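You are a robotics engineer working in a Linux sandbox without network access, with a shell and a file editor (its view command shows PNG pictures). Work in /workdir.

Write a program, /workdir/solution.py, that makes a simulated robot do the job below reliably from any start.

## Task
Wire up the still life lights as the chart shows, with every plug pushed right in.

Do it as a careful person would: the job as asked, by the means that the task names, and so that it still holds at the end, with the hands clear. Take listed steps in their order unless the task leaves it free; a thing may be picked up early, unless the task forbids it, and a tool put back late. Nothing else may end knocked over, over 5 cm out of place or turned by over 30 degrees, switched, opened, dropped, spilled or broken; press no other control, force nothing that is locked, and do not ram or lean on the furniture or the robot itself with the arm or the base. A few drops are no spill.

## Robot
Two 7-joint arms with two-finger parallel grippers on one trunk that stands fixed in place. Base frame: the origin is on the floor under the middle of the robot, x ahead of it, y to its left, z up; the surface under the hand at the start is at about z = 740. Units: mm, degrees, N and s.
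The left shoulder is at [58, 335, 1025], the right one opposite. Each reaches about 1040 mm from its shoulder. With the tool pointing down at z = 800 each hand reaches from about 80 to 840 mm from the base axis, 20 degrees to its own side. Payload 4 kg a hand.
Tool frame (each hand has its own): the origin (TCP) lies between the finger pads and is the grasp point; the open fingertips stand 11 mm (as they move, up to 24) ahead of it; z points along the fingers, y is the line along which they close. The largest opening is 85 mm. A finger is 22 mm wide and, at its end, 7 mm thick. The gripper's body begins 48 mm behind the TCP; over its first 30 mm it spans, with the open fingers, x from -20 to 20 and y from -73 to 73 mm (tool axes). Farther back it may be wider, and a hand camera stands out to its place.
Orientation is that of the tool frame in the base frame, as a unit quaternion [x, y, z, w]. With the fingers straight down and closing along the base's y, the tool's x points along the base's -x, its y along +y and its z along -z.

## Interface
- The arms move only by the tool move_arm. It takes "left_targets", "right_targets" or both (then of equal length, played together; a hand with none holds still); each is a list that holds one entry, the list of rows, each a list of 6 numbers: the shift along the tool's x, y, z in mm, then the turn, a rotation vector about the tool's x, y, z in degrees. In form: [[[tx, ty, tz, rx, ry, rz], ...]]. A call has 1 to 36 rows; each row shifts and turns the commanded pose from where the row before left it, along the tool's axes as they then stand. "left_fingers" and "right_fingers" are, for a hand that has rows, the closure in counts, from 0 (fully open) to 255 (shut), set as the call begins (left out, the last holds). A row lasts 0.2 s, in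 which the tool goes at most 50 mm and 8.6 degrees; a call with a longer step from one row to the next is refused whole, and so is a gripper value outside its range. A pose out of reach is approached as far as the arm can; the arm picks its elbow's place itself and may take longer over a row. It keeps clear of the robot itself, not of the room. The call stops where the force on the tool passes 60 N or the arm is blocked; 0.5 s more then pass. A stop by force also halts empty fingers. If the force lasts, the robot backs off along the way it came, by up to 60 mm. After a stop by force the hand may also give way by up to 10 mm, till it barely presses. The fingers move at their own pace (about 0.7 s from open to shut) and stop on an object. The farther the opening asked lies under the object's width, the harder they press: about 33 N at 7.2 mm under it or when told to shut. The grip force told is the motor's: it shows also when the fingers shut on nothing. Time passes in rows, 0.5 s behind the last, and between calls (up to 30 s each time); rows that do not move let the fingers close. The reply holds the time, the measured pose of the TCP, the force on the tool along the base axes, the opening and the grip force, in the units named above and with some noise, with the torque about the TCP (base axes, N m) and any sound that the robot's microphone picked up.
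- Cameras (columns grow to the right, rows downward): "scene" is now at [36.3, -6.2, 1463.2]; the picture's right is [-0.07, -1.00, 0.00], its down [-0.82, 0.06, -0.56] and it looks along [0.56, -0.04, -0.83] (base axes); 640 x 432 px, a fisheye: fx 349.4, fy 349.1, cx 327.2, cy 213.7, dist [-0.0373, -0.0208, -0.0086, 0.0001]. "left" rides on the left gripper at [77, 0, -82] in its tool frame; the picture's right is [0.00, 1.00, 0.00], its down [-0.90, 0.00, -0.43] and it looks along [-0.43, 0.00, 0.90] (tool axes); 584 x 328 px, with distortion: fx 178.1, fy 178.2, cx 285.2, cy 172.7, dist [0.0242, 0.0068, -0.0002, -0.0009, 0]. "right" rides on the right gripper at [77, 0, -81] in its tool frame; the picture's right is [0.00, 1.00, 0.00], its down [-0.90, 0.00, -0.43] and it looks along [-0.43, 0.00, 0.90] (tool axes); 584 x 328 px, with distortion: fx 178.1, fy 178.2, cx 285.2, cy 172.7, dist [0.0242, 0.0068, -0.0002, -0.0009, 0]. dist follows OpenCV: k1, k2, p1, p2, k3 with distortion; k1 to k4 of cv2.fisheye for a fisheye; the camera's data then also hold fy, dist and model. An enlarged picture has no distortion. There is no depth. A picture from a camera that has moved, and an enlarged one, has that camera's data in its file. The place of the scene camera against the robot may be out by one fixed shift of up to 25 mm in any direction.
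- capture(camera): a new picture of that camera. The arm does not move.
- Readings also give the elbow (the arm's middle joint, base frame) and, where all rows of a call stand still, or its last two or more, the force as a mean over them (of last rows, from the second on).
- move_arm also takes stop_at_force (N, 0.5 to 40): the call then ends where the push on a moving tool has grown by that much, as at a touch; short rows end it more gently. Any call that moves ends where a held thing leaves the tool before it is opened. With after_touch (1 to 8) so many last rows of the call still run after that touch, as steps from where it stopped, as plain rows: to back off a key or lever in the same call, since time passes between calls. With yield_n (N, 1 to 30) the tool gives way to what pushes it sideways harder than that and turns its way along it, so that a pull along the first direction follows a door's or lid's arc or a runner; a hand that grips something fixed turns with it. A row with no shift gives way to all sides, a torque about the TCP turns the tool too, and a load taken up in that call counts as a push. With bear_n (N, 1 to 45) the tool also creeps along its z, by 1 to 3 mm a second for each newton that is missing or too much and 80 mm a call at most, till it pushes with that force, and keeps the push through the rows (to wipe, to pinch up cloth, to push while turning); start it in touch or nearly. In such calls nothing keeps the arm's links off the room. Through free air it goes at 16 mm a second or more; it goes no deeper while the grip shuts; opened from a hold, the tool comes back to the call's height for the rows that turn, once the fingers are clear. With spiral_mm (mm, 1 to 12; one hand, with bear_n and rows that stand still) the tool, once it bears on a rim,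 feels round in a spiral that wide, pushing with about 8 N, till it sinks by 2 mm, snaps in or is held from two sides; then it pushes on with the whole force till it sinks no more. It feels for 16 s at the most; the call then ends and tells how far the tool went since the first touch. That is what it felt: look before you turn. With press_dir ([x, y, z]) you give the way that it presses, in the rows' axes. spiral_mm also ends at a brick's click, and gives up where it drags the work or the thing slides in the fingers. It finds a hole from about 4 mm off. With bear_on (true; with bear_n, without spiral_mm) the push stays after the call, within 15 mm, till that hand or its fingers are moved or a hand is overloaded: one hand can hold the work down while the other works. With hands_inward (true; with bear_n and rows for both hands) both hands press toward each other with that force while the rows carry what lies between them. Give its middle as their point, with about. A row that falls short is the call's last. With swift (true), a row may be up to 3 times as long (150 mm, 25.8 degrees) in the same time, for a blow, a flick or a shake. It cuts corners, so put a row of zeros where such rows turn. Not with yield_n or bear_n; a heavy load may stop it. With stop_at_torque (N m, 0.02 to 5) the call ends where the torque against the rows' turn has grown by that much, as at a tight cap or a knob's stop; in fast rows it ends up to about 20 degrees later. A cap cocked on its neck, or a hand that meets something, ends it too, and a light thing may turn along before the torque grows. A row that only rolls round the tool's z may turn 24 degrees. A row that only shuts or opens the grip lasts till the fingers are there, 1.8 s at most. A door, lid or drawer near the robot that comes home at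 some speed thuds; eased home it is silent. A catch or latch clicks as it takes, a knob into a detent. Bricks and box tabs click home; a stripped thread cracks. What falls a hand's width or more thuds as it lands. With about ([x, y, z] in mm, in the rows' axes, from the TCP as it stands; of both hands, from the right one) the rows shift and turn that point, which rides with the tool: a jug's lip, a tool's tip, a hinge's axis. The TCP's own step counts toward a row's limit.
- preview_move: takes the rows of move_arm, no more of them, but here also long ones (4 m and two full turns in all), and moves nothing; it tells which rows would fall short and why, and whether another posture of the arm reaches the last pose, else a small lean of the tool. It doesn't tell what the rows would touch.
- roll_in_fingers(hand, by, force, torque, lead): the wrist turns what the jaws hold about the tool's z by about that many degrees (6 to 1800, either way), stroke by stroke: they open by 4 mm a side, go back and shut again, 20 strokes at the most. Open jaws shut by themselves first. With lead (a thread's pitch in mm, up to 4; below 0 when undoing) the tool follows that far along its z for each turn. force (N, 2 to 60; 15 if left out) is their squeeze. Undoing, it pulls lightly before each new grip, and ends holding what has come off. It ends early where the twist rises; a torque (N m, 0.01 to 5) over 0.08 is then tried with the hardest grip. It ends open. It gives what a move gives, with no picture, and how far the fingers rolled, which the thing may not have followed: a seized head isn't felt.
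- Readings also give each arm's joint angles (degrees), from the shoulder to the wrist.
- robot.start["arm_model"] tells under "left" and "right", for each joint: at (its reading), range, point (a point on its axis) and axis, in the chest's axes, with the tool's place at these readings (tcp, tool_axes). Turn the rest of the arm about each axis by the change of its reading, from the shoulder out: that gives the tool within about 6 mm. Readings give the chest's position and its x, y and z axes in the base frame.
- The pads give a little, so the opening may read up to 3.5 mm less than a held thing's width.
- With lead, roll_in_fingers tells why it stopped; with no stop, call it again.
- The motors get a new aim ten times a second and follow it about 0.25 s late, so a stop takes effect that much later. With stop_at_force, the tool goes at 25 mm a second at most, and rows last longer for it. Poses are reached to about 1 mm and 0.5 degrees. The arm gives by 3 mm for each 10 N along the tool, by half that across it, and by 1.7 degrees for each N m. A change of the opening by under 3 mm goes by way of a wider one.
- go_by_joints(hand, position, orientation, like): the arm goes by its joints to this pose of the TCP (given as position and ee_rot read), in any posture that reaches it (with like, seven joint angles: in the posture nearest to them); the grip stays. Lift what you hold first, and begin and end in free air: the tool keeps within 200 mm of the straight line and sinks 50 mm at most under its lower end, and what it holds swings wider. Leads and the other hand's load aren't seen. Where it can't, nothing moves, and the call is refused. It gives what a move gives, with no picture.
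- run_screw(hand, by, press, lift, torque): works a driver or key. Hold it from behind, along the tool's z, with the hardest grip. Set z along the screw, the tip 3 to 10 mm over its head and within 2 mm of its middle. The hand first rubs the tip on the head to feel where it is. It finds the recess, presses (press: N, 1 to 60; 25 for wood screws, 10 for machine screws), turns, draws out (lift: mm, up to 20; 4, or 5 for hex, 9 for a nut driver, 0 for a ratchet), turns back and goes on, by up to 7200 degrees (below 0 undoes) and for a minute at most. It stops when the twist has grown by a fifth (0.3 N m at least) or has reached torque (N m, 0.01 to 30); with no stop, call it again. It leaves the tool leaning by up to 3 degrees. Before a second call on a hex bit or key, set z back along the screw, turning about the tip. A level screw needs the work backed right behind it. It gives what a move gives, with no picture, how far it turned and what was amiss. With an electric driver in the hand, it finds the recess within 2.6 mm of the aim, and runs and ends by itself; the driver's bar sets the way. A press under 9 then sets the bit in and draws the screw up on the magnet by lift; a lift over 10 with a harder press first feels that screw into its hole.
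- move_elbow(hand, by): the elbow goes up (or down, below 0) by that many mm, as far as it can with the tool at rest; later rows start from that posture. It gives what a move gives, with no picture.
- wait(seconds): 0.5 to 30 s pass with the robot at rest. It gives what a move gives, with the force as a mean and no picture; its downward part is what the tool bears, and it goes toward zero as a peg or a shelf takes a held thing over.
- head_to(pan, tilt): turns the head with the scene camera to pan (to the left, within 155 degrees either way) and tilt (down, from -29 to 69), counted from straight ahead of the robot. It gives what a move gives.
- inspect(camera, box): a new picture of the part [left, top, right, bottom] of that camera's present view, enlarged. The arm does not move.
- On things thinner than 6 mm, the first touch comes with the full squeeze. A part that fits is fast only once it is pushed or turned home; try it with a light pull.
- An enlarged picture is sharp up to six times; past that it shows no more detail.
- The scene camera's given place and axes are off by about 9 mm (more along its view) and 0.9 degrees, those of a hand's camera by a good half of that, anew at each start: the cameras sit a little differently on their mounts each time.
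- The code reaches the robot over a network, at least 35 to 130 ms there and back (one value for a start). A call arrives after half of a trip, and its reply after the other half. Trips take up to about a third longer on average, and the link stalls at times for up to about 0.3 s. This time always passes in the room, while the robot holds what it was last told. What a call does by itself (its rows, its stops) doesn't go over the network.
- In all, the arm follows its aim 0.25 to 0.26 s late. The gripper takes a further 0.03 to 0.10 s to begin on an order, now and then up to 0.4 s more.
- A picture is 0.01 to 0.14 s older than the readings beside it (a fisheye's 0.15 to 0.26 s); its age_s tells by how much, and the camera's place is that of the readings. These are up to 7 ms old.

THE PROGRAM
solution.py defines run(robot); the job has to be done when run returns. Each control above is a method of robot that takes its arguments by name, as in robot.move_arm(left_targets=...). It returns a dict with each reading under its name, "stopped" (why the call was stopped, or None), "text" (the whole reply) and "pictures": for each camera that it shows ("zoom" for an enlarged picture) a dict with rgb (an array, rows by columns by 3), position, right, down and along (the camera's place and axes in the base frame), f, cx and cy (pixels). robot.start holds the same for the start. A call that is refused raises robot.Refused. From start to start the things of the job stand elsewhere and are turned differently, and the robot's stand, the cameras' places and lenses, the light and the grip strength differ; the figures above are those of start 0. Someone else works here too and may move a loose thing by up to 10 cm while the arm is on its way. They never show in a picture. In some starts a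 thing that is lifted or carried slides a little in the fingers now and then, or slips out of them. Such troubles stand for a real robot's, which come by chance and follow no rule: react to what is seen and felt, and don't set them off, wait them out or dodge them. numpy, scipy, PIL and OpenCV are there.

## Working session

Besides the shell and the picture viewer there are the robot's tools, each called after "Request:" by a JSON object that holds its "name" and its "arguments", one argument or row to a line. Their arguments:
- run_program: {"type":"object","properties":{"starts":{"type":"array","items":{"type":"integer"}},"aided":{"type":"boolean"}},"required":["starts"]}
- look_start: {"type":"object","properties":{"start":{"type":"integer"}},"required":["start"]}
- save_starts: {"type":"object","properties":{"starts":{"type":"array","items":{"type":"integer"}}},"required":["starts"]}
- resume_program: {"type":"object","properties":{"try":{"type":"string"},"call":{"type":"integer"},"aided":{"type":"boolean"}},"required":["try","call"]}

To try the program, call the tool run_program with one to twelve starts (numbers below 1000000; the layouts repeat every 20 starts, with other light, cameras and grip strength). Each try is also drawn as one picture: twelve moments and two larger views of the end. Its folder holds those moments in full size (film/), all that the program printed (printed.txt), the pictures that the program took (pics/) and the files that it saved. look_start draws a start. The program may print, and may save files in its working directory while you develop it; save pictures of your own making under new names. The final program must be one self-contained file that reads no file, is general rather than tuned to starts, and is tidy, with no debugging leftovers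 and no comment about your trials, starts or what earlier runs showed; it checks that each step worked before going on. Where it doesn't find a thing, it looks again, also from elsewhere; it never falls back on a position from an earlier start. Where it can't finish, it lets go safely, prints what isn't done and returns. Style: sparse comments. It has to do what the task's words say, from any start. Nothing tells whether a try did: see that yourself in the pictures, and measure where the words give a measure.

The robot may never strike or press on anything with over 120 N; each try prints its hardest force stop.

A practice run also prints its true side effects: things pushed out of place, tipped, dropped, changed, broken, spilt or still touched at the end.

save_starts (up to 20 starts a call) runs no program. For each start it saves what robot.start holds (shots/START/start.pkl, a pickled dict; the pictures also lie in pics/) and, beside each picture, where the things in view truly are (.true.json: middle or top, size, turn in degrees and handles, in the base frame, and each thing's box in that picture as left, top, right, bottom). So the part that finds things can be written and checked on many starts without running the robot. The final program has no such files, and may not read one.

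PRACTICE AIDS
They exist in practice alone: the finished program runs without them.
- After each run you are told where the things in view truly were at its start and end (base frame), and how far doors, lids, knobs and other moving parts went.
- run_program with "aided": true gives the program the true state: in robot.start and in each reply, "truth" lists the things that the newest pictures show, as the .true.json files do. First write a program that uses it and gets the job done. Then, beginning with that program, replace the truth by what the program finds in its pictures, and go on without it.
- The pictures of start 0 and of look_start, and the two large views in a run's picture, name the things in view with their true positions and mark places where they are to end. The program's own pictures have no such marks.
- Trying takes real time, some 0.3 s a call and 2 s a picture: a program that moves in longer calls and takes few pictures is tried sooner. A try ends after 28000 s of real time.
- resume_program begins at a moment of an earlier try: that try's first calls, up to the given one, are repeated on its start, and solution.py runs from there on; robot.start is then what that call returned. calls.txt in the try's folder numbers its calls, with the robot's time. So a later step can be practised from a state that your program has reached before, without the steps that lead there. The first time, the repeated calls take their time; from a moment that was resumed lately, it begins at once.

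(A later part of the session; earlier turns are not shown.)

```bash
cd /workdir && sed -n 1,380p parts/c_job.py
```

```text
# ---------------------------------------------------------------- the table

APRON, HALF_TABLE = 270, 675  # the free table in front of the row of devices, and to either side of its middle
LANE = 130  # how far in front of the row the leads are carried
HEAD_POSES = [(0, 55), (0, 47), (15, 52), (-15, 52), (0, 62)]


class Bench:
    """What the scene camera tells: where the devices stand and where the loose leads lie."""

    def __init__(self, link):
        self.link = link
        self.devices = [Device("dimmer", "grey", 210, 100, 75, {"IN": 75, "1": 25, "2": -25, "3": -75}),
                        Device("battery", "grey", 100, 100, 85, {"OUT": 0}),
                        *(Device(f"{c} spotlight", c, 64, 100, 85, {c.upper(): 0}) for c in ("red", "blue", "cream"))]
        self.dimmer = self.devices[0]
        self.owner = {socket: device for device in self.devices for socket in device.sockets}
        self.seated = set()
        self.shift, self.trued = np.zeros(3), False
        self.overview = self.table = self.allowed = None

    @property
    def origin(self):
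        """The middle of the row's front, on the table."""
        return np.array([np.median([d.face[0] for d in self.devices]), self.dimmer.face[1], TABLE_Z])

    def lane(self, y):
        return np.array([self.origin[0] - LANE, y, TABLE_Z])

    def socket(self, name):
        return self.owner[name].socket(name)

    def true_up(self, dimmer):
        """Takes over the dimmer's place as a hand measured it, and with it the scene camera's error."""
        if not self.trued:
            self.shift, self.trued = dimmer.face - self.dimmer.face, True
            for device in self.devices:
                device.face = device.face + self.shift
        self.dimmer.face, self.dimmer.yaw = dimmer.face, dimmer.yaw

    def turn_head(self, pan, tilt):
        self.link.call("head_to", pan=pan, tilt=tilt)
        self.overview = View(self.link.picture("scene"))
        self.overview.tone = table_tone(Plan([self.overview], (400, -450), (850, 450), TABLE_Z, 4).rgb)

    def zoom(self, corners):
        pixels = self.overview.pixel(np.array(corners) - self.shift)
        box = np.clip([pixels.min(0), pixels.max(0)], 0, self.overview.rgb.shape[1::-1])
        picture = self.link.picture("scene", box.ravel())
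        return View({**picture, "position": picture["position"] + self.shift}, tone=self.overview.tone)

    def locate_devices(self, plan, rim):
        """Finds the devices, or those that have left their measured places; tells whether all have a place."""
        free = plan.rgb.max(-1) > 0
        for device in self.devices:
            score, point, yaw = match_device(plan, device, range(-36, 37, 3), free, rim)
            stay = 0.0
            if self.trued:
                yaws = device.yaw + np.arange(-4, 5, 2)
                stay = match_device(plan, device, yaws, plan.within(device.face, 14), rim)[0]
            if score >= 0.5 and stay < 0.85 * score:
                note(*(["NOTE moved", device.name] if self.trued else []))
                device.face, device.yaw = at_height(point, SOCKET_Z) - FOOT_INSET * ahead(yaw), yaw
            elif device.face is None:
                return False
            free &= ~plan.within(device.face, device.width / 2 + 20)
        return True

    def find_devices(self):
        for pan, tilt in HEAD_POSES:
            self.turn_head(pan, tilt)
            if self.locate_devices(Plan([self.overview], (350, -650), (950, 650), TABLE_Z, 3), 6):
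                return
        raise Trouble("not all of the devices are in sight")

    def find_chart(self):
        for aside, half in ((60, 320), (0, 400), (180, 280), (-120, 280)):
            middle = self.origin + (250, aside, 165)
            chart = read_chart(self.zoom([middle + (0, y, z) for y in (-half, half) for z in (-150, 130)]), middle)
            note(f"chart {aside} {bool(chart)}")
            if chart:
                return chart
        return None

    def read_wiring(self):
        """The chart's leads, those of the right side and the inner ones first, each from its inner end."""
        chart = self.find_chart()
        if not chart:
            for pan, tilt in ((0, 35), (15, 40), (-15, 40)):
                self.turn_head(pan, tilt)
                if chart := self.find_chart():
                    break
            else:
                raise Trouble("the chart cannot be read")
            self.find_devices()
        place = {socket: self.socket(socket)[1] - self.origin[1] for socket in self.owner}
        ends = {colour: sorted(sockets, key=lambda s: abs(place[s])) for colour, sockets in chart.items()}
        return dict(sorted(ends.items(), key=lambda item: (place[item[1][1]] > 0, abs(place[item[1][1]]))))

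    def survey(self):
        middle = self.origin
        views = [self.zoom([middle + (x, y + side, 0) for x in (-310, 80) for side in (-240, 240)])
                 for y in (-50, 370, -470)]
        self.locate_devices(Plan(views, middle[:2] - (160, 520), middle[:2] + (120, 520), TABLE_Z, 2), 4)
        self.table = Plan(views, middle[:2] - (340, 700), middle[:2] + (80, 600), PLUG_Z, 1)
        self.allowed = self.open_table(self.table, views[0].origin)

    def open_table(self, plan, eye):
        """The part of a plan that is table, and that neither a device nor a seated plug hides from the eye."""
        hidden = np.zeros(plan.rgb.shape[:2], np.uint8)
        solids = [[d.face + u * ahead(d.yaw) + w * ahead(d.yaw + 90) + (z - 40) * UP for u in (0, d.depth + 30)
                   for w in (-d.width / 2 - 15, d.width / 2 + 15) for z in (0, 135)] for d in self.devices]
        solids += [[self.socket(s) + u * ahead(self.owner[s].yaw) + w * ahead(self.owner[s].yaw + 90)
                    for u in (0, -38) for w in (-12, 12)] for s in self.seated]
        for corners in solids:
            rays = np.array(corners) - eye
            flat = eye + rays * ((plan.low[2] - eye[2]) / rays[:, 2:])
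            outline = ((flat - plan.low)[:, 1::-1] / plan.step).astype(np.int32)
            cv2.fillConvexPoly(hidden, cv2.convexHull(outline), 1)
        x, y, _ = np.moveaxis(plan.points - self.origin, -1, 0)
        return (hidden == 0) & (x > -APRON) & (np.abs(y) < HALF_TABLE + 15)

    def loose_plugs(self, colour):
        return [p for p in find_plugs(self.table, colour, self.allowed, 2) if p.score > 0.85]

    def stretches(self, colour, near):
        """Pieces of a lead's cable by which it could be taken, the nearest to a point first."""
        plan = self.table
        room, allowed = plan.room(colour, self.allowed), self.allowed.copy()
        bodies = (ndimage.gaussian_filter(plan.mask(colour), 3 / plan.step) > 0.75) & self.allowed
        if bodies.any():
            allowed &= ndimage.distance_transform_edt(~bodies) * plan.step > 25
        for least, reach in product((20, 10), (70, 100, 140, 200, 300, 500, 1500)):
            while found := find_stretch(plan, colour, allowed & (room > least) & plan.within(near, reach)):
                yield found
                allowed &= ~plan.within(found[0], 25)

    def lead_area(self, colour, right, left):
        """The area of a lead that lies on the table between two lines."""
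        x, y = self.table.points[..., 0] - self.origin[0], self.table.points[..., 1]
        zone = self.allowed & (y > right) & (y < left) & (x < -25)
        return (self.table.mask(colour)[zone] > 0.6).sum() * self.table.step ** 2

    def clearance(self, pose):
        """How far the gripper at this pose stays, sideways, from the devices and seated plugs that reach up to it."""
        points, least = pose.place(SHELL), np.inf
        for d in self.devices:
            u, w = (points - d.face) @ ahead(d.yaw), (points - d.face) @ ahead(d.yaw + 90)
            boxes = [(0, 0, d.width / 2, d.height)] + ([(25, 0, 48, 135)] if "spot" in d.name else [])
            boxes += [(-40, side, 8, 47) for name, side in d.sockets.items() if name in self.seated]
            for front, side, half, height in boxes:
                low = points[:, 2] < TABLE_Z + height + 4
                least = min(least, np.maximum(front - u, np.abs(w - side) - half)[low].min(initial=np.inf))
        return least

    def free_spots(self, colour, goal, hands):
        """Places for a plug that are clear of the other leads, the best first."""
        room = self.table.room(colour, self.allowed)
        front = min(d.face[0] for d in self.devices if abs(d.face[1] - goal[1]) < 250 or d is self.dimmer)
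        spots = np.array([(front - x, goal[1] + y, PLUG_Z) for x in range(80, 220, 10) for y in range(-400, 401, 10)])
        spots = spots[np.abs(spots[:, 1] - self.origin[1]) < HALF_TABLE - 80]
        clear = np.min([self.table.value(room, spots + (u, 0, 0)) for u in (-25, -10, 5, 20)], 0)
        cost = 15 * np.maximum(0, 26 - clear) + np.abs(spots[:, 1] - goal[1]) + 0.5 * np.abs(front - 95 - spots[:, 0])
        for hand in hands:
            cost += 20 * np.maximum(0, np.hypot(spots[:, 0] - 110, spots[:, 1] - hand.shoulder[1]) - 660)
        return spots[np.argsort(cost)]

    def free_lane(self, colour, hand):
        """The middle of the emptiest stretch of the lane on a hand's side."""
        room = np.minimum(self.table.room(colour, self.allowed), 50)
        stretch = np.array([(x, y, 0) for x in (-50, 0, 50) for y in range(-140, 141, 20)])
        middles = [self.lane(self.origin[1] + hand.side * y) for y in range(0, 481, 40)]
        return max(middles, key=lambda middle: self.table.value(room, middle + stretch).mean())


def clutter(plan, plug, pose):
    """The area of leads where the fingertips would come down beside a plug."""
    u, w = np.mgrid[-14:15, -20:21]
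    points = pose.place([0, 0, GRIP_DEPTH]) + u[..., None] * ahead(pose.yaw) + w[..., None] * ahead(pose.yaw + 90)
    own = np.abs((points - plug.centre) @ ahead(plug.yaw + 90)) < 11
    leads = np.max([plan.value(plan.mask(c), points) * ~(own & (c in (plug.colour, "black"))) for c in COLOURS], 0)
    return float((leads > 0.6).sum())


def grasp_pose(plug, skew=0):
    tilt = TILT + np.clip(plug.pitch * ahead(skew)[0], -12, 12)
    pose = pose_with([0, 0, GRIP_DEPTH], plug.centre - GRIP_BEHIND * ahead(plug.yaw + skew), plug.yaw + skew, tilt)
    lowest = pose.place([[11, 0, FINGER_REACH], [-11, 0, FINGER_REACH]])[:, 2].min()
    return pose.shifted(max(0, TABLE_Z + 1 - lowest) * UP)


def pinch_pose(point, yaw):
    return Pose(at_height(point, TABLE_Z + FINGER_REACH + 0.3), yaw, 0)


# ---------------------------------------------------------------- the job

FLUSH_FORCE = 13  # a plug snaps in a little before its body meets the face


class Job:
    def __init__(self, robot):
        self.link = Link(robot)
        self.hands = [Hand(self.link, name) for name in ("left", "right")]
        self.bench = Bench(self.link)
        self.wiring, self.hold = {}, None
        self.brought, self.unchecked, self.doubted = set(), set(), set()
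        self.set_aside, self.relaid, self.unplugged = Counter(), Counter(), Counter()
        self.misses = defaultdict(list)

    # -------- measuring

    def survey(self):
        for hand in self.hands:
            hand.park()
        self.bench.survey()

    def calibrate(self, hand):
        """Finds how the hand's camera sits on its mount, from the dimmer's sockets seen from several sides."""
        dimmer, sightings, misfit = replace(self.bench.dimmer), [], np.inf
        stands = [((-100, 0, 100), 0, 28), ((-70, -40, 65), 28, 15), ((-70, 40, 65), -28, 15),
                  ((-105, 0, 50), 0, 25), ((-55, 0, 115), 0, 5)]
        for (x, y, z), yaw, tilt in stands:
            point = dimmer.face + x * ahead(dimmer.yaw) + y * ahead(dimmer.yaw + 90) + z * UP
            hand.attempt(Pose(point, yaw, tilt), fingers=0, pause=3)
            view = hand.look(dimmer.face - 10 * UP, 330)
            if not sightings:
                dimmer = sight_front(view, dimmer, 50) or dimmer
            rings = find_rings(view, dimmer, dimmer.sockets, 12, 10)
            if len(rings) >= (2 if sightings else 3):
                sightings.append((view.picture, rings))
                hand.fix, dimmer.face, dimmer.yaw, misfit = fit_mount(sightings, dimmer)
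            elif not sightings:
                break
        note(f"  calib {len(sightings)} {hand.fix} {dimmer.face} {dimmer.yaw:.1f} {misfit:.2f}")
        if len(sightings) < 4 or misfit > 1.0:
            hand.fix = np.zeros(6)
            raise Trouble(f"the {hand.name} camera did not see the dimmer's sockets well")
        self.bench.true_up(dimmer)
        hand.calibrated = True

    def search(self, colour):
        """Looks for a lead's plugs with the hand cameras, along the row."""
        note(f"SEARCH {colour}")
        plugs = []
        for hand in self.hands:
            for aside in (480, 150):
                point = self.bench.lane(self.bench.origin[1] + hand.side * aside)
                hand.attempt(Pose(point + (-40, 0, 250), hand.bearing(point) + 5 * hand.side, 0), fingers=0, pause=3)
                view = hand.look(point, 620)
                plan = Plan([view], point[:2] - (180, 230), point[:2] + (200, 230), PLUG_Z, 1)
                allowed = self.bench.open_table(plan, view.origin) & (plan.points[..., 0] > point[0] - 120)
                plugs += [plug for plug in find_plugs(plan, colour, allowed, 1)
                          if plug.score > 0.85 and all(gap(plug.centre, p.centre) > 12 for p in plugs)]
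            hand.park()
        return sorted(plugs, key=lambda plug: -plug.score)

    def examine(self, hand, plug, skew):
        """Measures a plug from two stands above it."""
        views = []
        for offset, height, span, reach, turn in ((65, CARRY_Z, 190, 32, 60), (0, CARRY_Z - 25, 150, 18, 35)):
            pose = grasp_pose(plug, skew).at(height)
            stands = [pose.shifted(side * offset * ahead(pose.yaw + 90)) for side in (1, -1)]
            pose = min(stands, key=lambda p: max(hand.distance(p.point), 560) + 4 * max(0, 10 - hand.twist(p)))
            if self.bench.clearance(pose) < 10:
                pose = pose.at(CARRY_Z + 35)
            hand.attempt(pose, fingers=WIDE if skew % 180 else AJAR, pause=3)
            views.append(hand.look(plug.centre, span))
            plan = Plan(views[-1:], plug.centre[:2] - 80, plug.centre[:2] + 80, plug.centre[2], 0.75)
            found = [p for p in find_plugs(plan, plug.colour, plan.within(plug.centre, reach + 15), 0.5)
                     if p.score > 0.8 and gap(p.centre, plug.centre) < reach and abs(wrap(p.yaw - plug.yaw)) < turn]
            if not found:
                raise Trouble(f"the {plug.colour} plug is not where it was seen")
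            nearest = min(found, key=lambda p: gap(p.centre, plug.centre))
            plug, misfit = fit_plug(views, nearest, 0.3 if len(views) == 1 else 10)
        note(f"  plug {plug.centre - self.bench.origin} yaw {plug.yaw:.1f} pitch {plug.pitch:.1f} misfit {misfit:.2f}")
        if misfit > 0.5:
            raise Trouble(f"the {plug.colour} plug's outline is unclear")
        if plug.centre[2] < PLUG_Z + 2.5 and abs(plug.pitch) < 5:
            flat, _ = fit_plug(views[1:], replace(plug, centre=at_height(plug.centre, PLUG_Z), pitch=0.0), 0.01)
            plug = replace(flat, pitch=0.0)
        return plug

    def sight_socket(self, hand, socket):
        """Measures where a socket is by its ring, and which way it faces by its device's foot."""
        device = self.bench.owner[socket]
        view = hand.look(device.face - 20 * UP, device.width + 160)
        ring = find_ring(view, device.socket(socket), device.yaw, 16, 12)
        if ring is None and (moved := sight_front(view, device, 45)):
            note("NOTE ring by outline")
            ring = find_ring(view, moved.socket(socket), moved.yaw, 10, 10)
        if ring is None:
            raise Trouble(f"the {socket} socket is not where it was seen")
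        place = view.hit(ring, SOCKET_Z)
        note(f"  {socket} off {place - device.socket(socket)} yaw {device.yaw:.1f}")
        device.pin(socket, place, device.yaw)
        front = sight_front(view, device, 3 + abs(device.sockets[socket]) / 15)
        if front:
            device.pin(socket, place, front.yaw)
        note(f"  yaw {device.yaw:.1f} {bool(front)}")

    def still_filled(self, hand, socket):
        """Looks at a socket that was filled; it is empty again if its ring shows."""
        device = self.bench.owner[socket]
        hand.move(Hold(hand).lookout(device, socket).shifted(15 * UP), fingers=AJAR, pause=3)
        view = hand.look(device.face - 20 * UP, device.width + 160)
        self.unchecked.discard(socket)
        if find_ring(view, device.socket(socket), device.yaw, 16, 12, least=0.78) is None:
            return True
        note(f"NOTE {socket} is empty")
        self.vacate(socket)
        return False

    def recheck(self, hand):
        for socket in sorted(self.to_check(hand), key=lambda s: -hand.side * self.bench.socket(s)[1]):
            self.still_filled(hand, socket)

    # -------- handling

    def pick(self, hand, plug, skew):
        self.misses[plug.colour].append(plug.centre)
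        plug = self.examine(hand, plug, skew)
        pose = grasp_pose(plug, skew)
        if self.bench.clearance(pose) < 2:
            raise Trouble(f"the {plug.colour} plug lies too near a device")
        hand.close_on(pose)
        if not 11 < hand.opening < 14.5:
            raise Trouble(f"the {plug.colour} plug is not squarely in the fingers")
        centre = (plug.centre - hand.point) @ hand.axes * [1, 0, 1]
        exact = plug.pitch == 0 or abs(plug.pitch) < 25 and self.relaid[plug.colour] % 2 == 1
        tilt = np.clip(hand.pose.tilt - plug.pitch * ahead(skew)[0], -10, 35)
        self.lift(Hold(hand, plug.colour, centre, tilt, 180 * round(skew / 180), exact))

    def lift(self, hold):
        """Raises what the fingers have closed on, and puts it back if it is caught."""
        hand, low = hold.hand, hold.hand.pose
        hand.move(low.shifted(12 * UP), step=6, pause=0)
        if hand.attempt(low.at(CARRY_Z), stop_at_force=5, pause=0)["stopped"] or hand.opening < hold.least_opening:
            hand.attempt(low.shifted(4 * UP), step=20)
            raise Trouble(f"the {hold.colour} lead did not come up freely")
        self.hold = hold
        self.misses[hold.colour].clear()

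    def carry(self, *poses, **options):
        hold = self.hold
        try:
            hold.hand.move(*poses, **options)
        finally:
            if hold.hand.opening < 1:
                self.hold = None
        if hold.hand.opening < hold.least_opening:
            raise Trouble(f"the {hold.colour} lead slipped in the fingers")

    def hoist(self, y):
        """Lifts the held lead clear of the table and carries it along the lane."""
        hold, start = self.hold, self.bench.lane(self.hold.hand.point[1])
        self.brought.discard(hold.colour)
        self.carry(hold.hanging(start, TABLE_Z + 250, tilt=25), hold.hanging(start, HANG_Z - 90),
                   step=24, blend=3, pause=3)
        tops = [hold.hanging(start, HANG_Z + extra) for extra in (130, 70, 0)]  # high, so a hooked lead slides off
        self.carry(next(filter(hold.hand.reaches, tops), tops[-1]), step=24, blend=SWING_ROWS)
        self.carry(hold.hanging(self.bench.lane(y)), step=40, blend=SWING_ROWS)

    def swing_over(self, landing):
        self.hoist(landing[1])
        self.carry(*self.hold.laying(landing), step=18, blend=3, pause=0)

    def lay_down(self, spot, yaw=0):
        hand, pose = self.hold.hand, self.hold.pose(spot, yaw)
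        self.carry(pose.at(CARRY_Z), pose.shifted(45 * UP), step=25, pause=0)
        hand.attempt(pose.shifted(0.5 * UP), step=5, stop_at_force=3)
        self.let_go()

    def lay_aside(self, goal, *other_hands):
        """Lays the held plug on a free place near the goal, to be taken up anew."""
        hold = self.hold
        holds = [hold, *map(Hold, other_hands)]
        spots = self.bench.free_spots(hold.colour, goal, [h.hand for h in holds])[::8]
```

```bash
cd /workdir && sed -n 381,800p parts/c_job.py; cat parts/z_dev.py; cat mk.py
```

```text
        for spot in [spot for spot in spots if self.bench.clearance(hold.pose(spot, 0)) > 5][:20]:
            if all(h.hand.reaches(h.pose(spot, 0).at(CARRY_Z), h.pose(spot, 0)) for h in holds):
                note(f"  aside at {spot - self.bench.origin}")
                self.relaid[hold.colour] += 1
                return self.lay_down(spot)
        raise Trouble("there is no free place on the table")

    def set_down(self):
        """Lowers whatever is held onto the lane, by touch."""
        hand = self.hold.hand
        pose = replace(hand.pose, point=self.bench.lane(hand.point[1]), tilt=TILT)
        hand.attempt(pose.at(CARRY_Z), stop_at_force=4)
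        hand.attempt(hand.pose.at(TABLE_Z + 35), stop_at_force=4)
        self.let_go()

    def let_go(self):
        hand, self.hold = self.hold.hand, None
        hand.release()

    def plug_in(self, socket):
        hold, hand, device = self.hold, self.hold.hand, self.bench.owner[socket]
        self.sight_socket(hand, socket)
        pose = hold.before(device, socket, 14)
        self.carry(pose.shifted(-6 * ahead(device.yaw) + 55 * UP), step=20, pause=0)
        self.carry(pose, stop_at_force=5)
        for aside in (0, 2.5, -2.5):
            hand.settle(pose.shifted(aside * ahead(device.yaw + 90)), 1.0)
            view = hand.look(hand.pose.place(hold.centre) + 12 * ahead(device.yaw), 100)
            ring = find_ring(view, device.socket(socket), device.yaw, 5, 4)
            if ring is not None:
                break
        else:
            raise Trouble(f"the {socket} socket is not in front of the plug")
        note(f"  ring off {view.hit(ring, SOCKET_Z) - device.socket(socket)}")
        device.pin(socket, view.hit(ring, SOCKET_Z), device.yaw)
        pose = hold.before(device, socket, 3)
        self.carry(pose, step=4, pause=3)
        hand.settle(pose, 0.7)
        if not self.push_home(device, socket):
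            self.draw_back(device, 32)
            raise Trouble(f"the {hold.colour} plug did not snap into {socket}")
        self.bench.seated.add(socket)
        self.unchecked.add(socket)
        self.relaid[hold.colour] = 0
        hand.bear(ahead(device.yaw), FLUSH_FORCE)
        self.let_go()

    def push_home(self, device, socket):
        hand, inward = self.hold.hand, ahead(device.yaw)
        flush = self.hold.before(device, socket, -PIN)
        for stroke in (PIN + 5.5, 2.5, 2.5, 2.5):
            reply = hand.send(hand.rows([hand.pose.shifted(stroke * inward)], 2) + [STILL], stop_at_force=15)
            note(f"  push {hand.point - flush.point} force {hand.read('ft_force')}")
            if heard(reply, "snap"):
                return True
            if reply["stopped"] or (flush.point - hand.point) @ inward > 5:
                break
        return False

    def draw_back(self, device, distance):
        """Pulls the held plug back, briskly so that the device stays behind; tells whether it popped out."""
        earlier, self.link.popped = self.link.popped, False
        self.carry(self.hold.hand.pose.shifted(-distance * ahead(device.yaw)), step=16)
        popped, self.link.popped = self.link.popped, earlier
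        return popped

    def grip_seated(self, hand, socket):
        if not self.still_filled(hand, socket):
            raise Trouble(f"the plug has come out of {socket}")
        hand.close_on(Hold(hand).before(self.bench.owner[socket], socket, 3 - PIN))
        if not 11 < hand.opening < 14.5:
            raise Trouble(f"the plug in {socket} is not squarely in the fingers")

    def press(self, socket):
        """Pushes a plug home that may have come loose."""
        note(f"NOTE press {socket}")
        hand = self.nearest_hand(socket)
        self.grip_seated(hand, socket)
        inward = ahead(self.bench.owner[socket].yaw)
        hand.attempt(hand.pose.shifted(16 * inward), step=2, stop_at_force=10)
        hand.bear(inward, FLUSH_FORCE)
        hand.release()
        self.doubted.remove(socket)

    def unplug(self, colour, socket):
        """Takes a lead's seated end out again, so that the whole lead can be lifted."""
        note(f"NOTE unplug {socket}")
        hand = self.nearest_hand(socket)
        self.unplugged[colour] += 1
        self.grip_seated(hand, socket)
        self.hold, seat = Hold(hand, colour, exact=False), hand.pose
        if not self.draw_back(self.bench.owner[socket], 28):
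            hand.attempt(seat, step=2, stop_at_force=12)
            self.doubted.add(socket)
            self.let_go()
            raise Trouble(f"the {colour} plug did not come out of {socket}")
        self.vacate(socket)
        self.carry(hand.pose.at(CARRY_Z), stop_at_force=5, pause=0)

    def spread_out(self, colour, near):
        """Takes a loose lead by its cable and lays it out along the lane."""
        note(f"TUG {colour} near {near - self.bench.origin}")
        options = ((hand, pinch_pose(point, yaw + turn)) for point, yaw in self.bench.stretches(colour, near)
                   for hand in sorted(self.hands, key=lambda h: h.distance(point)) for turn in (0, 180))
        for hand, pose in options:
            if (not self.missed(colour, pose.point) and self.bench.clearance(pose) > 10
                    and hand.twist(pose) < 180 and hand.reaches(pose.at(CARRY_Z), pose)):
                break
        else:
            raise Trouble(f"the {colour} lead cannot be taken anywhere")
        self.misses[colour].append(pose.point)
        hand.move(pose.at(CARRY_Z), fingers=AJAR, pause=3)
        view = hand.look(at_height(pose.point, TABLE_Z), 150)
        plan = Plan([view], pose.point[:2] - 50, pose.point[:2] + 50, TABLE_Z + 2, 0.75)
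        found = find_stretch(plan, colour, plan.within(pose.point, 14))
        if not found:
            raise Trouble(f"the {colour} cable is not where it was seen")
        hand.close_on(pinch_pose(found[0], pose.yaw))
        if not 1.2 < hand.opening < 7:
            raise Trouble(f"the {colour} cable is not in the fingers")
        self.lift(Hold(hand, colour, least_opening=1.2))
        middle, outward = self.bench.free_lane(colour, hand), np.array([0, 130 * hand.side, 0])
        self.hoist((middle + outward)[1])
        end = self.hold.pose(middle - outward, hand.bearing(middle - outward) + 8 * hand.side).at(CARRY_Z)
        self.carry(self.hold.hanging(middle, HANG_Z - 280, 0, 35), end, step=18, blend=3)
        self.set_down()

    # -------- deciding

    def open_sockets(self, colour):
        return [s for s in self.wiring[colour] if s not in self.bench.seated]

    def vacate(self, socket):
        for sockets in (self.bench.seated, self.unchecked, self.doubted):
            sockets.discard(socket)

    def nearest_hand(self, socket):
        return min(self.hands, key=lambda hand: hand.distance(self.bench.socket(socket)))

    def to_check(self, hand):
        return [socket for socket in self.unchecked if self.nearest_hand(socket) is hand]

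    def missed(self, colour, point):
        return sum(gap(point, miss) < 20 for miss in self.misses[colour])

    def loose_plugs(self, colour):
        plugs = self.bench.loose_plugs(colour) or self.search(colour)
        note(f" {colour} plugs {[(p.centre[:2] - self.bench.origin[:2], round(p.yaw), round(p.score, 2)) for p in plugs]}")
        return [p for p in plugs if self.missed(colour, p.centre) < 2][:len(self.open_sockets(colour))]

    def best_grasp(self, plugs, hands, turn=0):
        """The (hand, plug, skew) that promises the cleanest grasp, or None."""
        options = []
        for plug in plugs:
            for skew in (0, 15, -15, 30, -30):
                pose = grasp_pose(plug, turn + skew)
                crowd = clutter(self.bench.table, plug, pose)
                cost = 3 * abs(skew) + crowd + 300 * self.missed(plug.colour, plug.centre) - 100 * plug.score
                if crowd < 170 and self.bench.clearance(pose) > 6:
                    options += [(cost + 0.2 * hand.distance(pose.point), hand, plug, turn + skew) for hand in hands]
        for _, hand, plug, skew in sorted(options, key=lambda option: option[0]):
            pose = grasp_pose(plug, skew)
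            if hand.distance(pose.point) < 850 and hand.reaches(pose.at(CARRY_Z), pose):
                note(f" {hand.name} takes {plug.centre[:2] - self.bench.origin[:2]} skew {skew} crowd {clutter(self.bench.table, plug, pose)}")
                return hand, plug, skew
        return None

    def take(self, plugs, hands):
        """Picks up one of the plugs, with one of these hands if it can; tells whether there was a way.

        A plug that can only be taken from its pin's side is turned round and laid down again.
        """
        grasp = (self.best_grasp(plugs, hands) or self.best_grasp(plugs, [h for h in self.hands if h not in hands])
                 or self.best_grasp(plugs, self.hands, 180))
        if grasp:
            self.pick(*grasp)
            if self.hold.turn:
                self.lay_aside(self.hold.hand.point)
        return bool(grasp)

    def take_whole(self, colour, hands):
        """Picks up a loose lead by a plug, well inside the fingers; where none can be taken, spreads the lead out."""
        plugs = self.loose_plugs(colour)
        if not self.take(plugs, hands):
            self.spread_out(colour, [*(p.centre for p in plugs), *self.misses[colour], self.bench.origin][0])
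        elif self.hold and self.hold.centre[2] > GRIP_DEPTH + 2 and self.relaid[colour] % 2 == 0:
            note("NOTE shallow")
            self.lay_aside(self.hold.hand.point)
        return self.hold is not None

    def landing(self, hand, colour, *then):
        """Where this hand can set the lead's hanging end down near its outer socket, or None."""
        near, far = map(self.bench.socket, self.wiring[colour])
        hold, x = Hold(hand), min(self.bench.origin[0], far[0]) - 115
        for beyond in (20, -15, -50, -100):
            point = np.array([x, far[1] + np.sign(far[1] - near[1]) * beyond, TABLE_Z])
            if hand.reaches(hold.hanging(point), *hold.laying(point), *then):
                return point
        return None

    def in_the_way(self, colour):
        """A loose lead of the other side that lies where this side's leads are to go."""
        middle = self.bench.origin[1]
        place = {c: [self.bench.socket(s)[1] - middle for s in sockets] for c, sockets in self.wiring.items()}
        ours = [c for c in place if (sum(place[c]) > 0) == (sum(place[colour]) > 0)]
        span = middle + np.array([place[c] for c in ours])
        for other in reversed(self.wiring):
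            if other not in ours and len(self.open_sockets(other)) == 2 and self.set_aside[other] < 3:
                margin = 0 if self.set_aside[other] else 60
                if self.bench.lead_area(other, span.min() - margin, span.max() + margin) > 250:
                    return other
        return None

    def clear_away(self, colour):
        """Moves a loose lead to the free end of the table, beyond the row."""
        note(f"CLEAR {colour}")
        hand, origin = self.hands[1], self.bench.origin
        taken = any(self.bench.lead_area(c, origin[1] - 700, origin[1] - 480) > 500 for c in COLOURS if c != colour)
        spot = at_height(origin + (-80, -490 if taken else -625, 0), PLUG_Z)
        spot[0] = max(spot[0], hand.shoulder[0] + 425)
        self.set_aside[colour] += 1
        if not self.take_whole(colour, [hand]):
            return
        if self.hold.hand is not hand:
            return self.lay_aside(origin, hand)
        self.swing_over(spot + (-30, 55, 0))
        self.carry(self.hold.pose(spot, hand.bearing(spot)).at(CARRY_Z), step=22, blend=3)
        self.lay_down(spot, hand.bearing(spot))

    def bring(self, colour):
        """Carries a whole lead to its sockets and plugs the held end in."""
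        note(f"BRING {colour}")
        near = self.wiring[colour][0]
        device = self.bench.owner[near]
        landings = {hand: self.landing(hand, colour, *Hold(hand).plugging(device, near)) for hand in self.hands}
        able = [hand for hand in self.hands if landings[hand] is not None]
        if seated := [s for s in self.wiring[colour] if s in self.bench.seated]:
            self.unplug(colour, seated[0])
        elif not self.take_whole(colour, able):
            return
        hand = self.hold.hand
        landing = landings[hand] if hand in able else self.landing(hand, colour)
        note(f"  landing {landing} {hand in able}")
        if landing is not None:
            self.swing_over(landing)
            self.brought.add(colour)
        if hand in able:
            self.carry(self.hold.lookout(device, near), step=22, blend=3)
            self.plug_in(near) if self.hold.exact else self.lay_aside(device.socket(near))
        else:
            self.lay_aside(device.socket(near), *able[:1])

    def connect(self, colour):
        """Plugs in one more end of a lead that lies near its sockets; tells whether one could be taken."""
        note(f"CONNECT {colour}")
        pairs = [(socket, plug) for plug in self.loose_plugs(colour) for socket in self.open_sockets(colour)]
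        pairs.sort(key=lambda p: gap(self.bench.socket(p[0]), p[1].centre) + 200 * self.missed(colour, p[1].centre))
        for socket, plug in pairs:
            device = self.bench.owner[socket]
            able = [hand for hand in self.hands if hand.reaches(*Hold(hand).plugging(device, socket))]
            if not self.take([plug], able):
                continue
            if self.hold is None:
                return True
            if self.hold.hand in able and self.hold.exact:
                self.carry(self.hold.lookout(device, socket), step=25, pause=3)
                self.plug_in(socket)
            else:
                self.lay_aside(device.socket(socket), *([] if self.hold.hand in able else able))
            return True
        return False

    def advance(self, colour):
        whole = len(self.open_sockets(colour)) == 2
        if whole and colour not in self.brought:
            other = self.in_the_way(colour)
            self.clear_away(other) if other else self.bring(colour)
        elif not self.connect(colour):
            if not whole and self.unplugged[colour] >= 3:
                raise Trouble(f"the {colour} lead's loose plug cannot be taken")
            self.bring(colour)

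    def recover(self):
        """Sets down what is held and brings the hands up."""
        if self.hold:
            hand = self.hold.hand
            try:
                self.carry(hand.pose.at(max(CARRY_Z, hand.point[2])), stop_at_force=6)
                self.lay_aside(hand.point)
            except Trouble:
                if self.hold:
                    self.set_down()
        for hand in self.hands:
            if not hand.resting:
                hand.release()

    def open_steps(self):
        """What is still to be done, in its order, as (action, subject, number of tries)."""
        if self.link.popped:
            self.link.popped = False
            self.doubted |= self.bench.seated
        return [(self.calibrate, hand, 5) for hand in self.hands if not hand.calibrated] or [
            *((self.advance, colour, 16) for colour in self.wiring if self.open_sockets(colour)),
            *((self.press, socket, 3) for socket in sorted(self.doubted)),
            *((self.recheck, hand, 4) for hand in self.hands if self.to_check(hand))]

    def work(self):
        for hand in self.hands:
            hand.fold()
        self.bench.find_devices()
        self.wiring = self.bench.read_wiring()
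        note(self.wiring)
        tries = Counter()
        while step := next((step for step in self.open_steps() if tries[step] < step[2]), None):
            tries[step] += 1
            action, subject, _ = step
            try:
                self.survey()
                action(subject)
            except (Trouble, ValueError, cv2.error) as trouble:
                print(f"Looking again: {trouble}.")
                self.recover()
        for hand in self.hands:
            hand.park()

    def report(self):
        for colour, sockets in self.wiring.items():
            for socket in sockets:
                if socket not in self.bench.seated:
                    print(f"Not done: the {colour} lead is not plugged into {socket}.")
                elif socket in self.doubted:
                    print(f"Not done: the {colour} plug may be loose in {socket}.")
        print(f"{len(self.bench.seated)} of {len(self.bench.owner)} plugs are in.")


def run(robot):
    job = Job(robot)
    try:
        job.work()
    except Trouble as trouble:
        print(f"Not done: {trouble}.")
    job.report()


# ---- development hooks
import builtins as _b, traceback as _tb, pickle as _pk
np.set_printoptions(precision=1, suppress=True, linewidth=200)
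_log = open("log.txt", "w"); _rec = open("rec.pkl", "wb")
_state = {"calls": 0, "t": 0}
def print(*a):
    if not a: return
    _b.print(f"[{_state['calls']} {_state['t']:.0f}s]", *a, file=_log, flush=True)
note = print
def _keep(n, k, r):
    r = dict(r); r["pictures"] = {c: {**p, "rgb": cv2.imencode(".jpg", p["rgb"], [cv2.IMWRITE_JPEG_QUALITY, 97, cv2.IMWRITE_JPEG_SAMPLING_FACTOR, cv2.IMWRITE_JPEG_SAMPLING_FACTOR_444])[1]} for c, p in r.get("pictures", {}).items()}
    _pk.dump((n, k, r), _rec); _rec.flush()
class _Spy:
    def __init__(s, r): s._r = r; s.start = r.start; s.Refused = r.Refused; _keep("start", {}, r.start)
    def __getattr__(s, n):
        def f(**k):
            try:
                r = getattr(s._r, n)(**k)
            except s.Refused as e:
                _state["calls"] += 1; _keep(n, k, {"refused": str(e)}); print("    > refused", n, str(e)[:120]); raise
            _keep(n, k, r)
            _state["calls"] += 1
            _state["t"] = r.get("time", _state["t"])
            if n != "preview_move":
                for l in r["text"].split("\n"):
                    if l.startswith(("heard", "stopped")) or "out of reach" in l: print("    >", l[:130])
            if r.get("truth"): _state["truth"] = r["truth"]
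            return r
        return f
_run = run
def run(robot):
    try:
        _run(_Spy(robot))
    except Exception:
        print(_tb.format_exc()); _b.print("CRASH")
import sys,re
extra=[a for a in sys.argv[1:] if a.startswith('x_')]
parts=['a_vision','b_hand','c_job']+extra+([] if 'final' in sys.argv else ['z_dev'])
src=''.join(open(f'parts/{p}.py').read() for p in parts)
if 'final' in sys.argv:
    src=re.sub(r'(?m)^ *note\(.*\n','',src)
compile(src,'solution.py','exec'); open('solution.py','w').write(src)
```

```bash
cd /workdir && cp -r parts old/parts_028 && cat t22.py && echo ------- && cat t24.py && echo ------ && cat rp.py && cat sm.py && ls runs | tail -30 && cat ed.py && cat t15.py
```

```text
# parking: where the trailing plug is after laying and at the end (relative to the row's middle)
from rp import *
import sys,glob,re
for d in sorted(sum([glob.glob(f'runs/{a}*') for a in sys.argv[1:]],[])):
    run=d[5:]
    try: R=load(run)
    except Exception: continue
    L=open(d+'/log.txt').read()
    dim=next((t for n,k,r in R for t in r.get('truth') or [] if t['name']=='lamp dimmer'),None)
    if not dim: continue
    o=np.array([dim['centre'][0]-50,dim['centre'][1],740]); out=[]
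    for m in re.finditer(r'\[(\d+) \d+s\] CLEAR (\w+)',L):
        n0,c=int(m[1]),m[2]; seq=[]
        for n in range(n0+1,len(R)):
            name,k,r=R[n]
            if name=='go_by_joints': break
            if name=='move_arm':
                P=[t for t in r.get('truth') or [] if t['name']==c+' plug']
                if len(P)==2: seq.append((np.array(r['right_position']),r['right_gripper_width'],P))
        hi=[i for i,s in enumerate(seq) if s[0][2]>1200]
        if not hi or hi[-1]+1>=len(seq): continue
        s=seq[hi[-1]+1]; j=int(np.argmax([np.linalg.norm(t['centre']-s[0]) for t in s[2]]))
        a=s[2][j]; b=seq[-1][2][j]; h=seq[-1][2][1-j]
        f=lambda t:'(%4.0f,%4.0f)'%tuple((t['centre']-o)[:2])
        out.append(f"{c[0]} laid {f(a)} t{a['tilt']:3d} end {f(b)} skid {np.linalg.norm(np.subtract(b['centre'],a['centre'])[:2]):3.0f} held {f(h)}")
    print(run[:3],run[9:].rjust(3),int(o[0]),int(o[1]),' | '.join(out))
-------
# scene estimate against hand measurement of plugs: scale and turn per run
import sys,glob,re,numpy as np
for d in sorted(sum([glob.glob(f'runs/{a}*') for a in sys.argv[1:]],[])):
    try: L=open(d+'/log.txt').read()
    except Exception: continue
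    P=np.array([[float(x) for x in m] for m in re.findall(r'takes \[ *(\S+) +(\S+?) *\].*\n.*  plug \[ *(\S+) +(\S+) ',L)])
    if len(P)<4: continue
    a=P[:,0]+1j*P[:,1]; b=P[:,2]+1j*P[:,3]
    k,t=np.linalg.lstsq(np.c_[a,np.ones(len(a))],b,rcond=None)[0]
    print(d[5:],f'scale {abs(k):.3f} turn {np.degrees(np.angle(k)):5.1f} max off {np.abs(a-b).max():4.0f} resid {np.abs(k*a+t-b).max():.1f}')
------
import pickle,cv2,numpy as np,builtins
np.set_printoptions(precision=2,suppress=True,linewidth=200)
def load(run):
    out=[]
    with open(f'runs/{run}/rec.pkl','rb') as f:
        while True:
            try: out.append(pickle.load(f))
            except Exception: break
    return out
def dec(r):
    r=dict(r); r['pictures']={c:{**p,'rgb':cv2.imdecode(p['rgb'],1)} for c,p in r['pictures'].items()}; return r
class End(BaseException): pass
class Fake:
    class Refused(Exception): pass
    def __init__(s,run,stop=10**9): s.R=load(run); s.start=dec(s.R[0][2]); s.i=0; s.stop=stop
    def __getattr__(s,n):
        def f(**k):
            s.i+=1
            if s.i>=len(s.R) or s.i>s.stop or s.R[s.i][0]!=n: raise End(f'{s.i} wanted {n} had {s.R[s.i][0] if s.i<len(s.R) else None}')
            return dec(s.R[s.i][2])
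        return f
def code():
    G={}
    import types,sys
    m=types.ModuleType('sol'); sys.modules['sol']=m
    exec(compile(''.join(open(f'parts/{p}.py').read() for p in ('a_vision','b_hand','c_job')),'sol','exec'),m.__dict__); return m
import sys,re,glob
for d in sorted(glob.glob(f'runs/{sys.argv[1]}_start*')):
    L=open(d+'/log.txt').read().split('\n')
    ev=[]
    for l in L:
        m=re.match(r'\[(\d+) (\d+)s\] +(.*)',l)
        if not m:
            if l.strip(): ev.append(l.strip()[:100])
            continue
        t=m[3]
        if re.search(r'TROUBLE|Looking again|aside|pop|thud|reach|refused|left the|blocked|Traceback|TUG|SEARCH|not done|Not done|NOTE',t): ev.append(f'[{m[1]}]'+re.sub(r' +',' ',t)[:95])
    last=[l for l in L if l][-1]
    print(d[5:],'|',' ; '.join(ev),'|',last[:14],'OK' if "8 of 8" in last else last[14:90])
023_start95
023_start96
023_start97
024_start77
025_start81
025_start88
025_start93
025_start97
026_start200
026_start201
026_start202
026_start203
026_start204
026_start205
026_start206
026_start207
026_start208
026_start209
027_start81
027_start93
028_start110
028_start111
028_start112
028_start113
028_start114
028_start115
028_start116
028_start118
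028_start119
028_start157
def sub(path, pairs):
    s=open(path).read()
    for a,b in pairs:
        assert s.count(a)==1,(path,s.count(a),a)
        s=s.replace(a,b)
    open(path,'w').write(s)
def cut(path, start, end, new):
    s=open(path).read(); i=s.index(start); j=s.index(end,i)
    open(path,'w').write(s[:i]+new+s[j:])
from rp import *
import sys
R=load(sys.argv[1]); col=sys.argv[2]
for n in range(int(sys.argv[3]),int(sys.argv[4])+1):
    name,k,r=R[n]
    T=[(t.get('centre'),t.get('yaw'),t.get('tilt')) if 'plug' in t['name'] else ('lead',t['centre']) for t in r.get('truth',[]) if col in t['name'] and ('plug' in t['name'] or 'lead' in t['name'])]
    if T and name!='inspect' or n==int(sys.argv[4]): print(n,name[:6],T)
```

```bash
cd /workdir && python t24.py 028 2>&1 | tail -30; python t22.py 028 2>&1 | tail -40
```

```text
028_start110 scale 1.027 turn  -0.5 max off   19 resid 2.1
028_start111 scale 0.976 turn  -0.0 max off   12 resid 2.5
028_start112 scale 0.994 turn  -0.1 max off    4 resid 2.1
028_start113 scale 1.018 turn   0.1 max off   12 resid 1.2
028_start114 scale 0.993 turn   0.3 max off    6 resid 2.7
028_start115 scale 0.968 turn  -0.5 max off   27 resid 3.3
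028_start116 scale 1.010 turn   0.5 max off    7 resid 1.5
028_start118 scale 0.960 turn   0.7 max off   30 resid 16.4
028_start119 scale 0.963 turn  -0.3 max off   27 resid 4.6
028_start157 scale 0.992 turn  -0.6 max off   13 resid 5.3
028 110 532 -52 y laid (-125,-537) t 74 end (-108,-539) skid  17 held ( -49,-623) | b laid (-116,-432) t 72 end (-121,-446) skid  15 held ( -53,-489)
028 111 585 -100 y laid (-133,-561) t 73 end (-138,-567) skid   8 held ( -81,-622) | b laid ( -88,-388) t 63 end (  74,-345) skid 168 held ( -79,-491)
028 112 685 50 y laid (-141,-566) t 76 end (-146,-582) skid  17 held ( -82,-623) | b laid (-141,-440) t 73 end (-143,-457) skid  17 held ( -82,-488)
028 113 535 50 y laid (-108,-560) t 74 end (-114,-573) skid  14 held ( -53,-625) | b laid (-116,-443) t 71 end (-118,-453) skid  10 held ( -53,-490)
028 114 670 -53 y laid (-133,-563) t 73 end (-137,-572) skid  10 held ( -66,-631) | b laid ( -97,-438) t 82 end (-100,-446) skid   9 held ( -68,-493)
028 115 471 -4 y laid ( -59,-646) t 63 end ( -53,-638) skid  10 held (  12,-625) | b laid ( -42,-424) t 77 end ( -45,-444) skid  20 held (  11,-485)
028 116 635 50 y laid (-123,-553) t 64 end (-117,-544) skid  11 held ( -85,-625) | b laid (-100,-420) t 63 end (-101,-429) skid   9 held ( -81,-489)
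028 118 622 -99 y laid (-112,-564) t 63 end ( -98,-813) skid 249 held (-112,-765) | b laid (-107,-573) t 63 end ( 117,-474) skid 245 held ( -71,-629)
028 119 522 -96 y laid ( -87,-529) t 72 end ( -80,-526) skid   8 held ( -42,-622) | b laid (-123,-436) t 72 end (-126,-443) skid   8 held ( -39,-492)
028 157 675 53 y laid (-127,-534) t 71 end (-123,-530) skid   6 held ( -73,-620) | b laid (-108,-463) t 63 end (-111,-470) skid   8 held ( -74,-486)
```

View /workdir/start0/pics/000_scene.png

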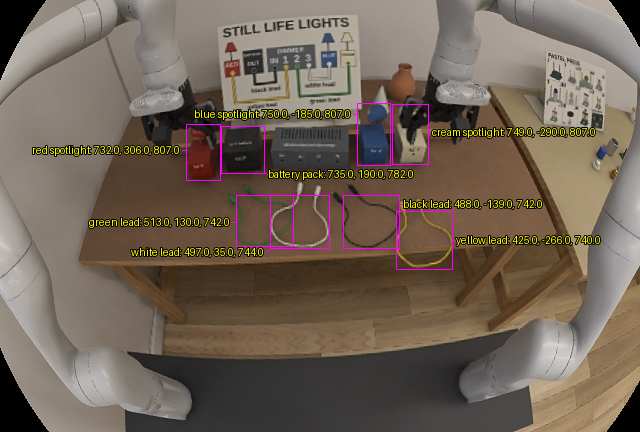

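```bash
cd /workdir && ls runs/028_start110 && ls runs/028_start110/pics | head -30 && head -70 runs/028_start110/log.txt && cat pv.py sv.py
```

```text
calls.txt
film
film.png
log.txt
pics
printed.txt
rec.pkl
solution.py
000_left.json
000_left.png
000_right.json
000_right.png
000_scene.json
000_scene.png
001_left.json
001_left.png
002_right.json
002_right.png
007_scene.json
007_scene.png
008_zoom.json
008_zoom.png
009_zoom.json
009_zoom.png
010_zoom.json
010_zoom.png
011_zoom.json
011_zoom.png
014_zoom.json
014_zoom.png
016_zoom.json
016_zoom.png
019_zoom.json
019_zoom.png
021_zoom.json
021_zoom.png
023_zoom.json
023_zoom.png
[7 9s] chart 60 True
[7 9s] {'white': ['3', 'BLUE'], 'green': ['2', 'CREAM'], 'black': ['IN', 'OUT'], 'yellow': ['1', 'RED']}
[20 26s]   calib 5 [-2.4  1.5  6.9 -0.8 -0.5  0.5] [530.9 -51.7 780. ] -2.2 0.14
[35 49s]   calib 5 [ 3.7 -3.3  3.4 -0.2  0.4 -0.4] [530.5 -50.7 780. ] -1.4 0.28
[40 57s] CLEAR yellow
[40 57s]  yellow plugs [(array([ -88., -281.]), 8, 1.3), (array([ -96., -234.]), 4, 1.29)]
[41 57s]  right takes [ -88. -281.] skew 0 crowd 0.0
[45 66s]   plug [ -93.7 -289.9    6.8] yaw 6.8 pitch -2.5 misfit 0.09
[50 74s]   grasp off [1.1 1.4 1. ] force [0.6 0.4 2.1] width 12.7
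[60 106s]     > stopped in row 12 (right hand): the force on the tool changed by as much as was asked; the commanded pose now lies on the row's li
[67 114s] CLEAR black
[67 114s]  black plugs [(array([ -69., -132.]), 52, 1.23), (array([ -67., -241.]), 28, 1.21)]
[68 114s]  right takes [ -67. -241.] skew 0 crowd 0.0
[72 123s]   plug [ -70.6 -248.3    6.6] yaw 28.6 pitch -1.4 misfit 0.05
[77 130s]   grasp off [-0.5 -1.   0.4] force [ 0.1  0.1 -0.3] width 13.0
[94 171s] BRING white
[96 171s]  white plugs [(array([-65.,  -6.]), 0, 1.3), (array([-65.,  44.]), 2, 1.29)]
[97 171s]  right takes [-65.  -6.] skew 0 crowd 0.0
[101 180s]   plug [-68.7  -5.9   7.4] yaw 0.2 pitch -2.4 misfit 0.07
[108 191s]   grasp off [ 0.6 -0.1 -0.2] force [1.  0.3 0.9] width 12.6
[110 196s]   landing [ 415.5 -245.7  740. ] True
[117 219s]   3 off [-0.8 -0.1  0. ] yaw -1.4
[117 219s]   yaw -1.4 True
[121 224s]   ring off [0.  0.4 0. ]
[124 230s]   push [-1.5  0.1  0.1] force [-8.2  0.7  4.2]
[125 231s]     > heard: snap
[125 231s]   push [ 0.6 -0.2  0.1] force [-8.2  0.9  3.7]
[126 232s]   bear [-12.6   0.8   5.5] at [ 508.6 -125.3  800.2]
[127 234s]   bear [-15.   -0.3   6. ] at [ 510.5 -125.7  800.1]
[134 244s] CONNECT white
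[134 244s]  white plugs [(array([-130., -195.]), -20, 1.3)]
[137 244s]  right takes [-130. -195.] skew 0 crowd 0.0
[141 254s]   plug [-136.8 -199.2    6.7] yaw -21.2 pitch -2.4 misfit 0.06
[148 264s]   grasp off [-0.3 -0.6 -0.7] force [-0.3 -0.5  0.3] width 12.7
[152 272s]   BLUE off [ 0.8 -4.3  0. ] yaw 0.0
[152 272s]   yaw -1.0 True
[158 280s]   ring off [0.3 0.2 0. ]
[162 287s]     > heard: snap
[162 287s]   push [-0.3 -0.2 -0.4] force [-6.3  0.9  2. ]
[163 288s]   bear [-11.6   0.1   4.1] at [ 513.9 -229.6  798.8]
[164 290s]   bear [-15.5   0.5   6.1] at [ 514.1 -229.6  799. ]
[171 298s] BRING green
[173 298s]  green plugs [(array([-103.,  230.]), 26, 1.26), (array([-80., 187.]), 26, 1.26)]
[174 298s]  left takes [-103.  230.] skew 0 crowd 0.0
[178 305s]   plug [-104.4  235.     6.2] yaw 25.7 pitch -2.0 misfit 0.08
[183 314s]   grasp off [-1.6  0.2 -0.5] force [ 0.  -0.4  0. ] width 12.8
[185 320s]   landing [ 414.7 -351.7  740. ] True
[192 344s]   2 off [ 3.1 -1.9  0. ] yaw -1.4
[192 344s]   yaw -1.4 True
[196 349s]   ring off [-0.3  0.2  0. ]
[199 355s]     > heard: snap
[199 355s]   push [-0.6  0.2 -0.1] force [-6.9  2.5  2.2]
[200 356s]   bear [-10.    5.6   3.9] at [509.9 -76.6 799.5]
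[201 358s]   bear [-11.1   3.7   4.1] at [512.4 -77.9 799.4]
[202 359s]   bear [-14.5   3.9   5.8] at [513.1 -78.6 799.6]
[209 369s] CONNECT green
[209 369s]  green plugs [(array([-102., -264.]), -76, 1.29)]
[212 369s]  right takes [-102. -264.] skew 0 crowd 0.0
[216 378s]   plug [-107.1 -272.3    6.8] yaw -77.6 pitch -2.3 misfit 0.05
[222 387s]   grasp off [0.8 1.3 0.5] force [-0.4 -0.1  0. ] width 12.9
[226 396s]   CREAM off [-1.  -8.3  0. ] yaw 0.0
[226 396s]   yaw -1.0 True
[230 402s]   ring off [0.3 0.2 0. ]
[235 410s]   push [-2.1 -0.  -0.8] force [-9.7  1.7  4.3]
[236 411s]     > heard: snap
[236 411s]   push [ 0.6 -0.1 -0.6] force [-6.7  2.   2.4]
[237 412s]   bear [-11.6   1.9   3.3] at [ 514.4 -339.6  800.4]
[238 414s]   bear [-15.1   1.2   5.8] at [ 514.5 -339.5  800.5]
[245 421s] BRING black
[247 421s]  black plugs [(array([ -49., -472.]), -10, 1.06), (array([-113., -433.]), -8, 1.02)]
import sys; from rp import *
R=load(sys.argv[1]); sel=[]
for a in sys.argv[2:]:
    lo,hi=(a.split('-')+[a])[:2]; sel+=list(range(int(lo),int(hi)+1))
ims=[]
for n in sel:
  if n<len(R):
    for c,p in dec(R[n][2])['pictures'].items():
        im=p['rgb'][:,:,::-1]
        if im.shape[0]>340: im=cv2.resize(im[int(im.shape[0]*.15):int(im.shape[0]*.15)+400],None,fx=.82,fy=.82,interpolation=cv2.INTER_AREA)
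        im=im[:328,:584].copy(); cv2.putText(im,str(n),(4,16),0,.55,(0,255,255),2)
        ims.append(cv2.copyMakeBorder(im,0,330-im.shape[0],0,586-im.shape[1],0))
while len(ims)%3: ims.append(ims[0]*0)
im=np.vstack([np.hstack(ims[i:i+3]) for i in range(0,len(ims),3)])
cv2.imwrite('tmp/a.png',cv2.resize(im,None,fx=.8,fy=.8,interpolation=cv2.INTER_AREA)); print(len(ims))
# top-down plans of the surveys that precede the given calls
from rp import *
import sys
m=code(); m.note=lambda *a:None
run=sys.argv[1]; R=load(run)
class L:
    def picture(s,c,box=None): return dec(R[s.q.pop(0)][2])['pictures']['scene' if box is None else 'zoom']
    def call(s,*a,**k): pass
l=L(); b=m.Bench(l)
l.q=[i for i,(n,k,r) in enumerate(R) if n=='capture' and k['camera']=='scene']; b.find_devices()
z=[i for i,(n,k,r) in enumerate(R) if n=='inspect' and k['camera']=='scene']
ims=[]
for j in map(int,sys.argv[2:]):
    l.q=[i for i in z if i<=j][-3:]; b.survey()
    im=np.clip(b.table.rgb*1.2,0,255).astype(np.uint8)[::-1,::-1,::-1][0:,100:]
    im=cv2.resize(im,None,fx=.62,fy=.62,interpolation=cv2.INTER_AREA); cv2.putText(im,str(j),(4,16),0,.55,(0,255,255),2); ims.append(im)
while len(ims)%2: ims.append(ims[0]*0)
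cv2.imwrite('tmp/a.png',np.vstack([np.hstack(ims[i:i+2]) for i in range(0,len(ims),2)]))
```

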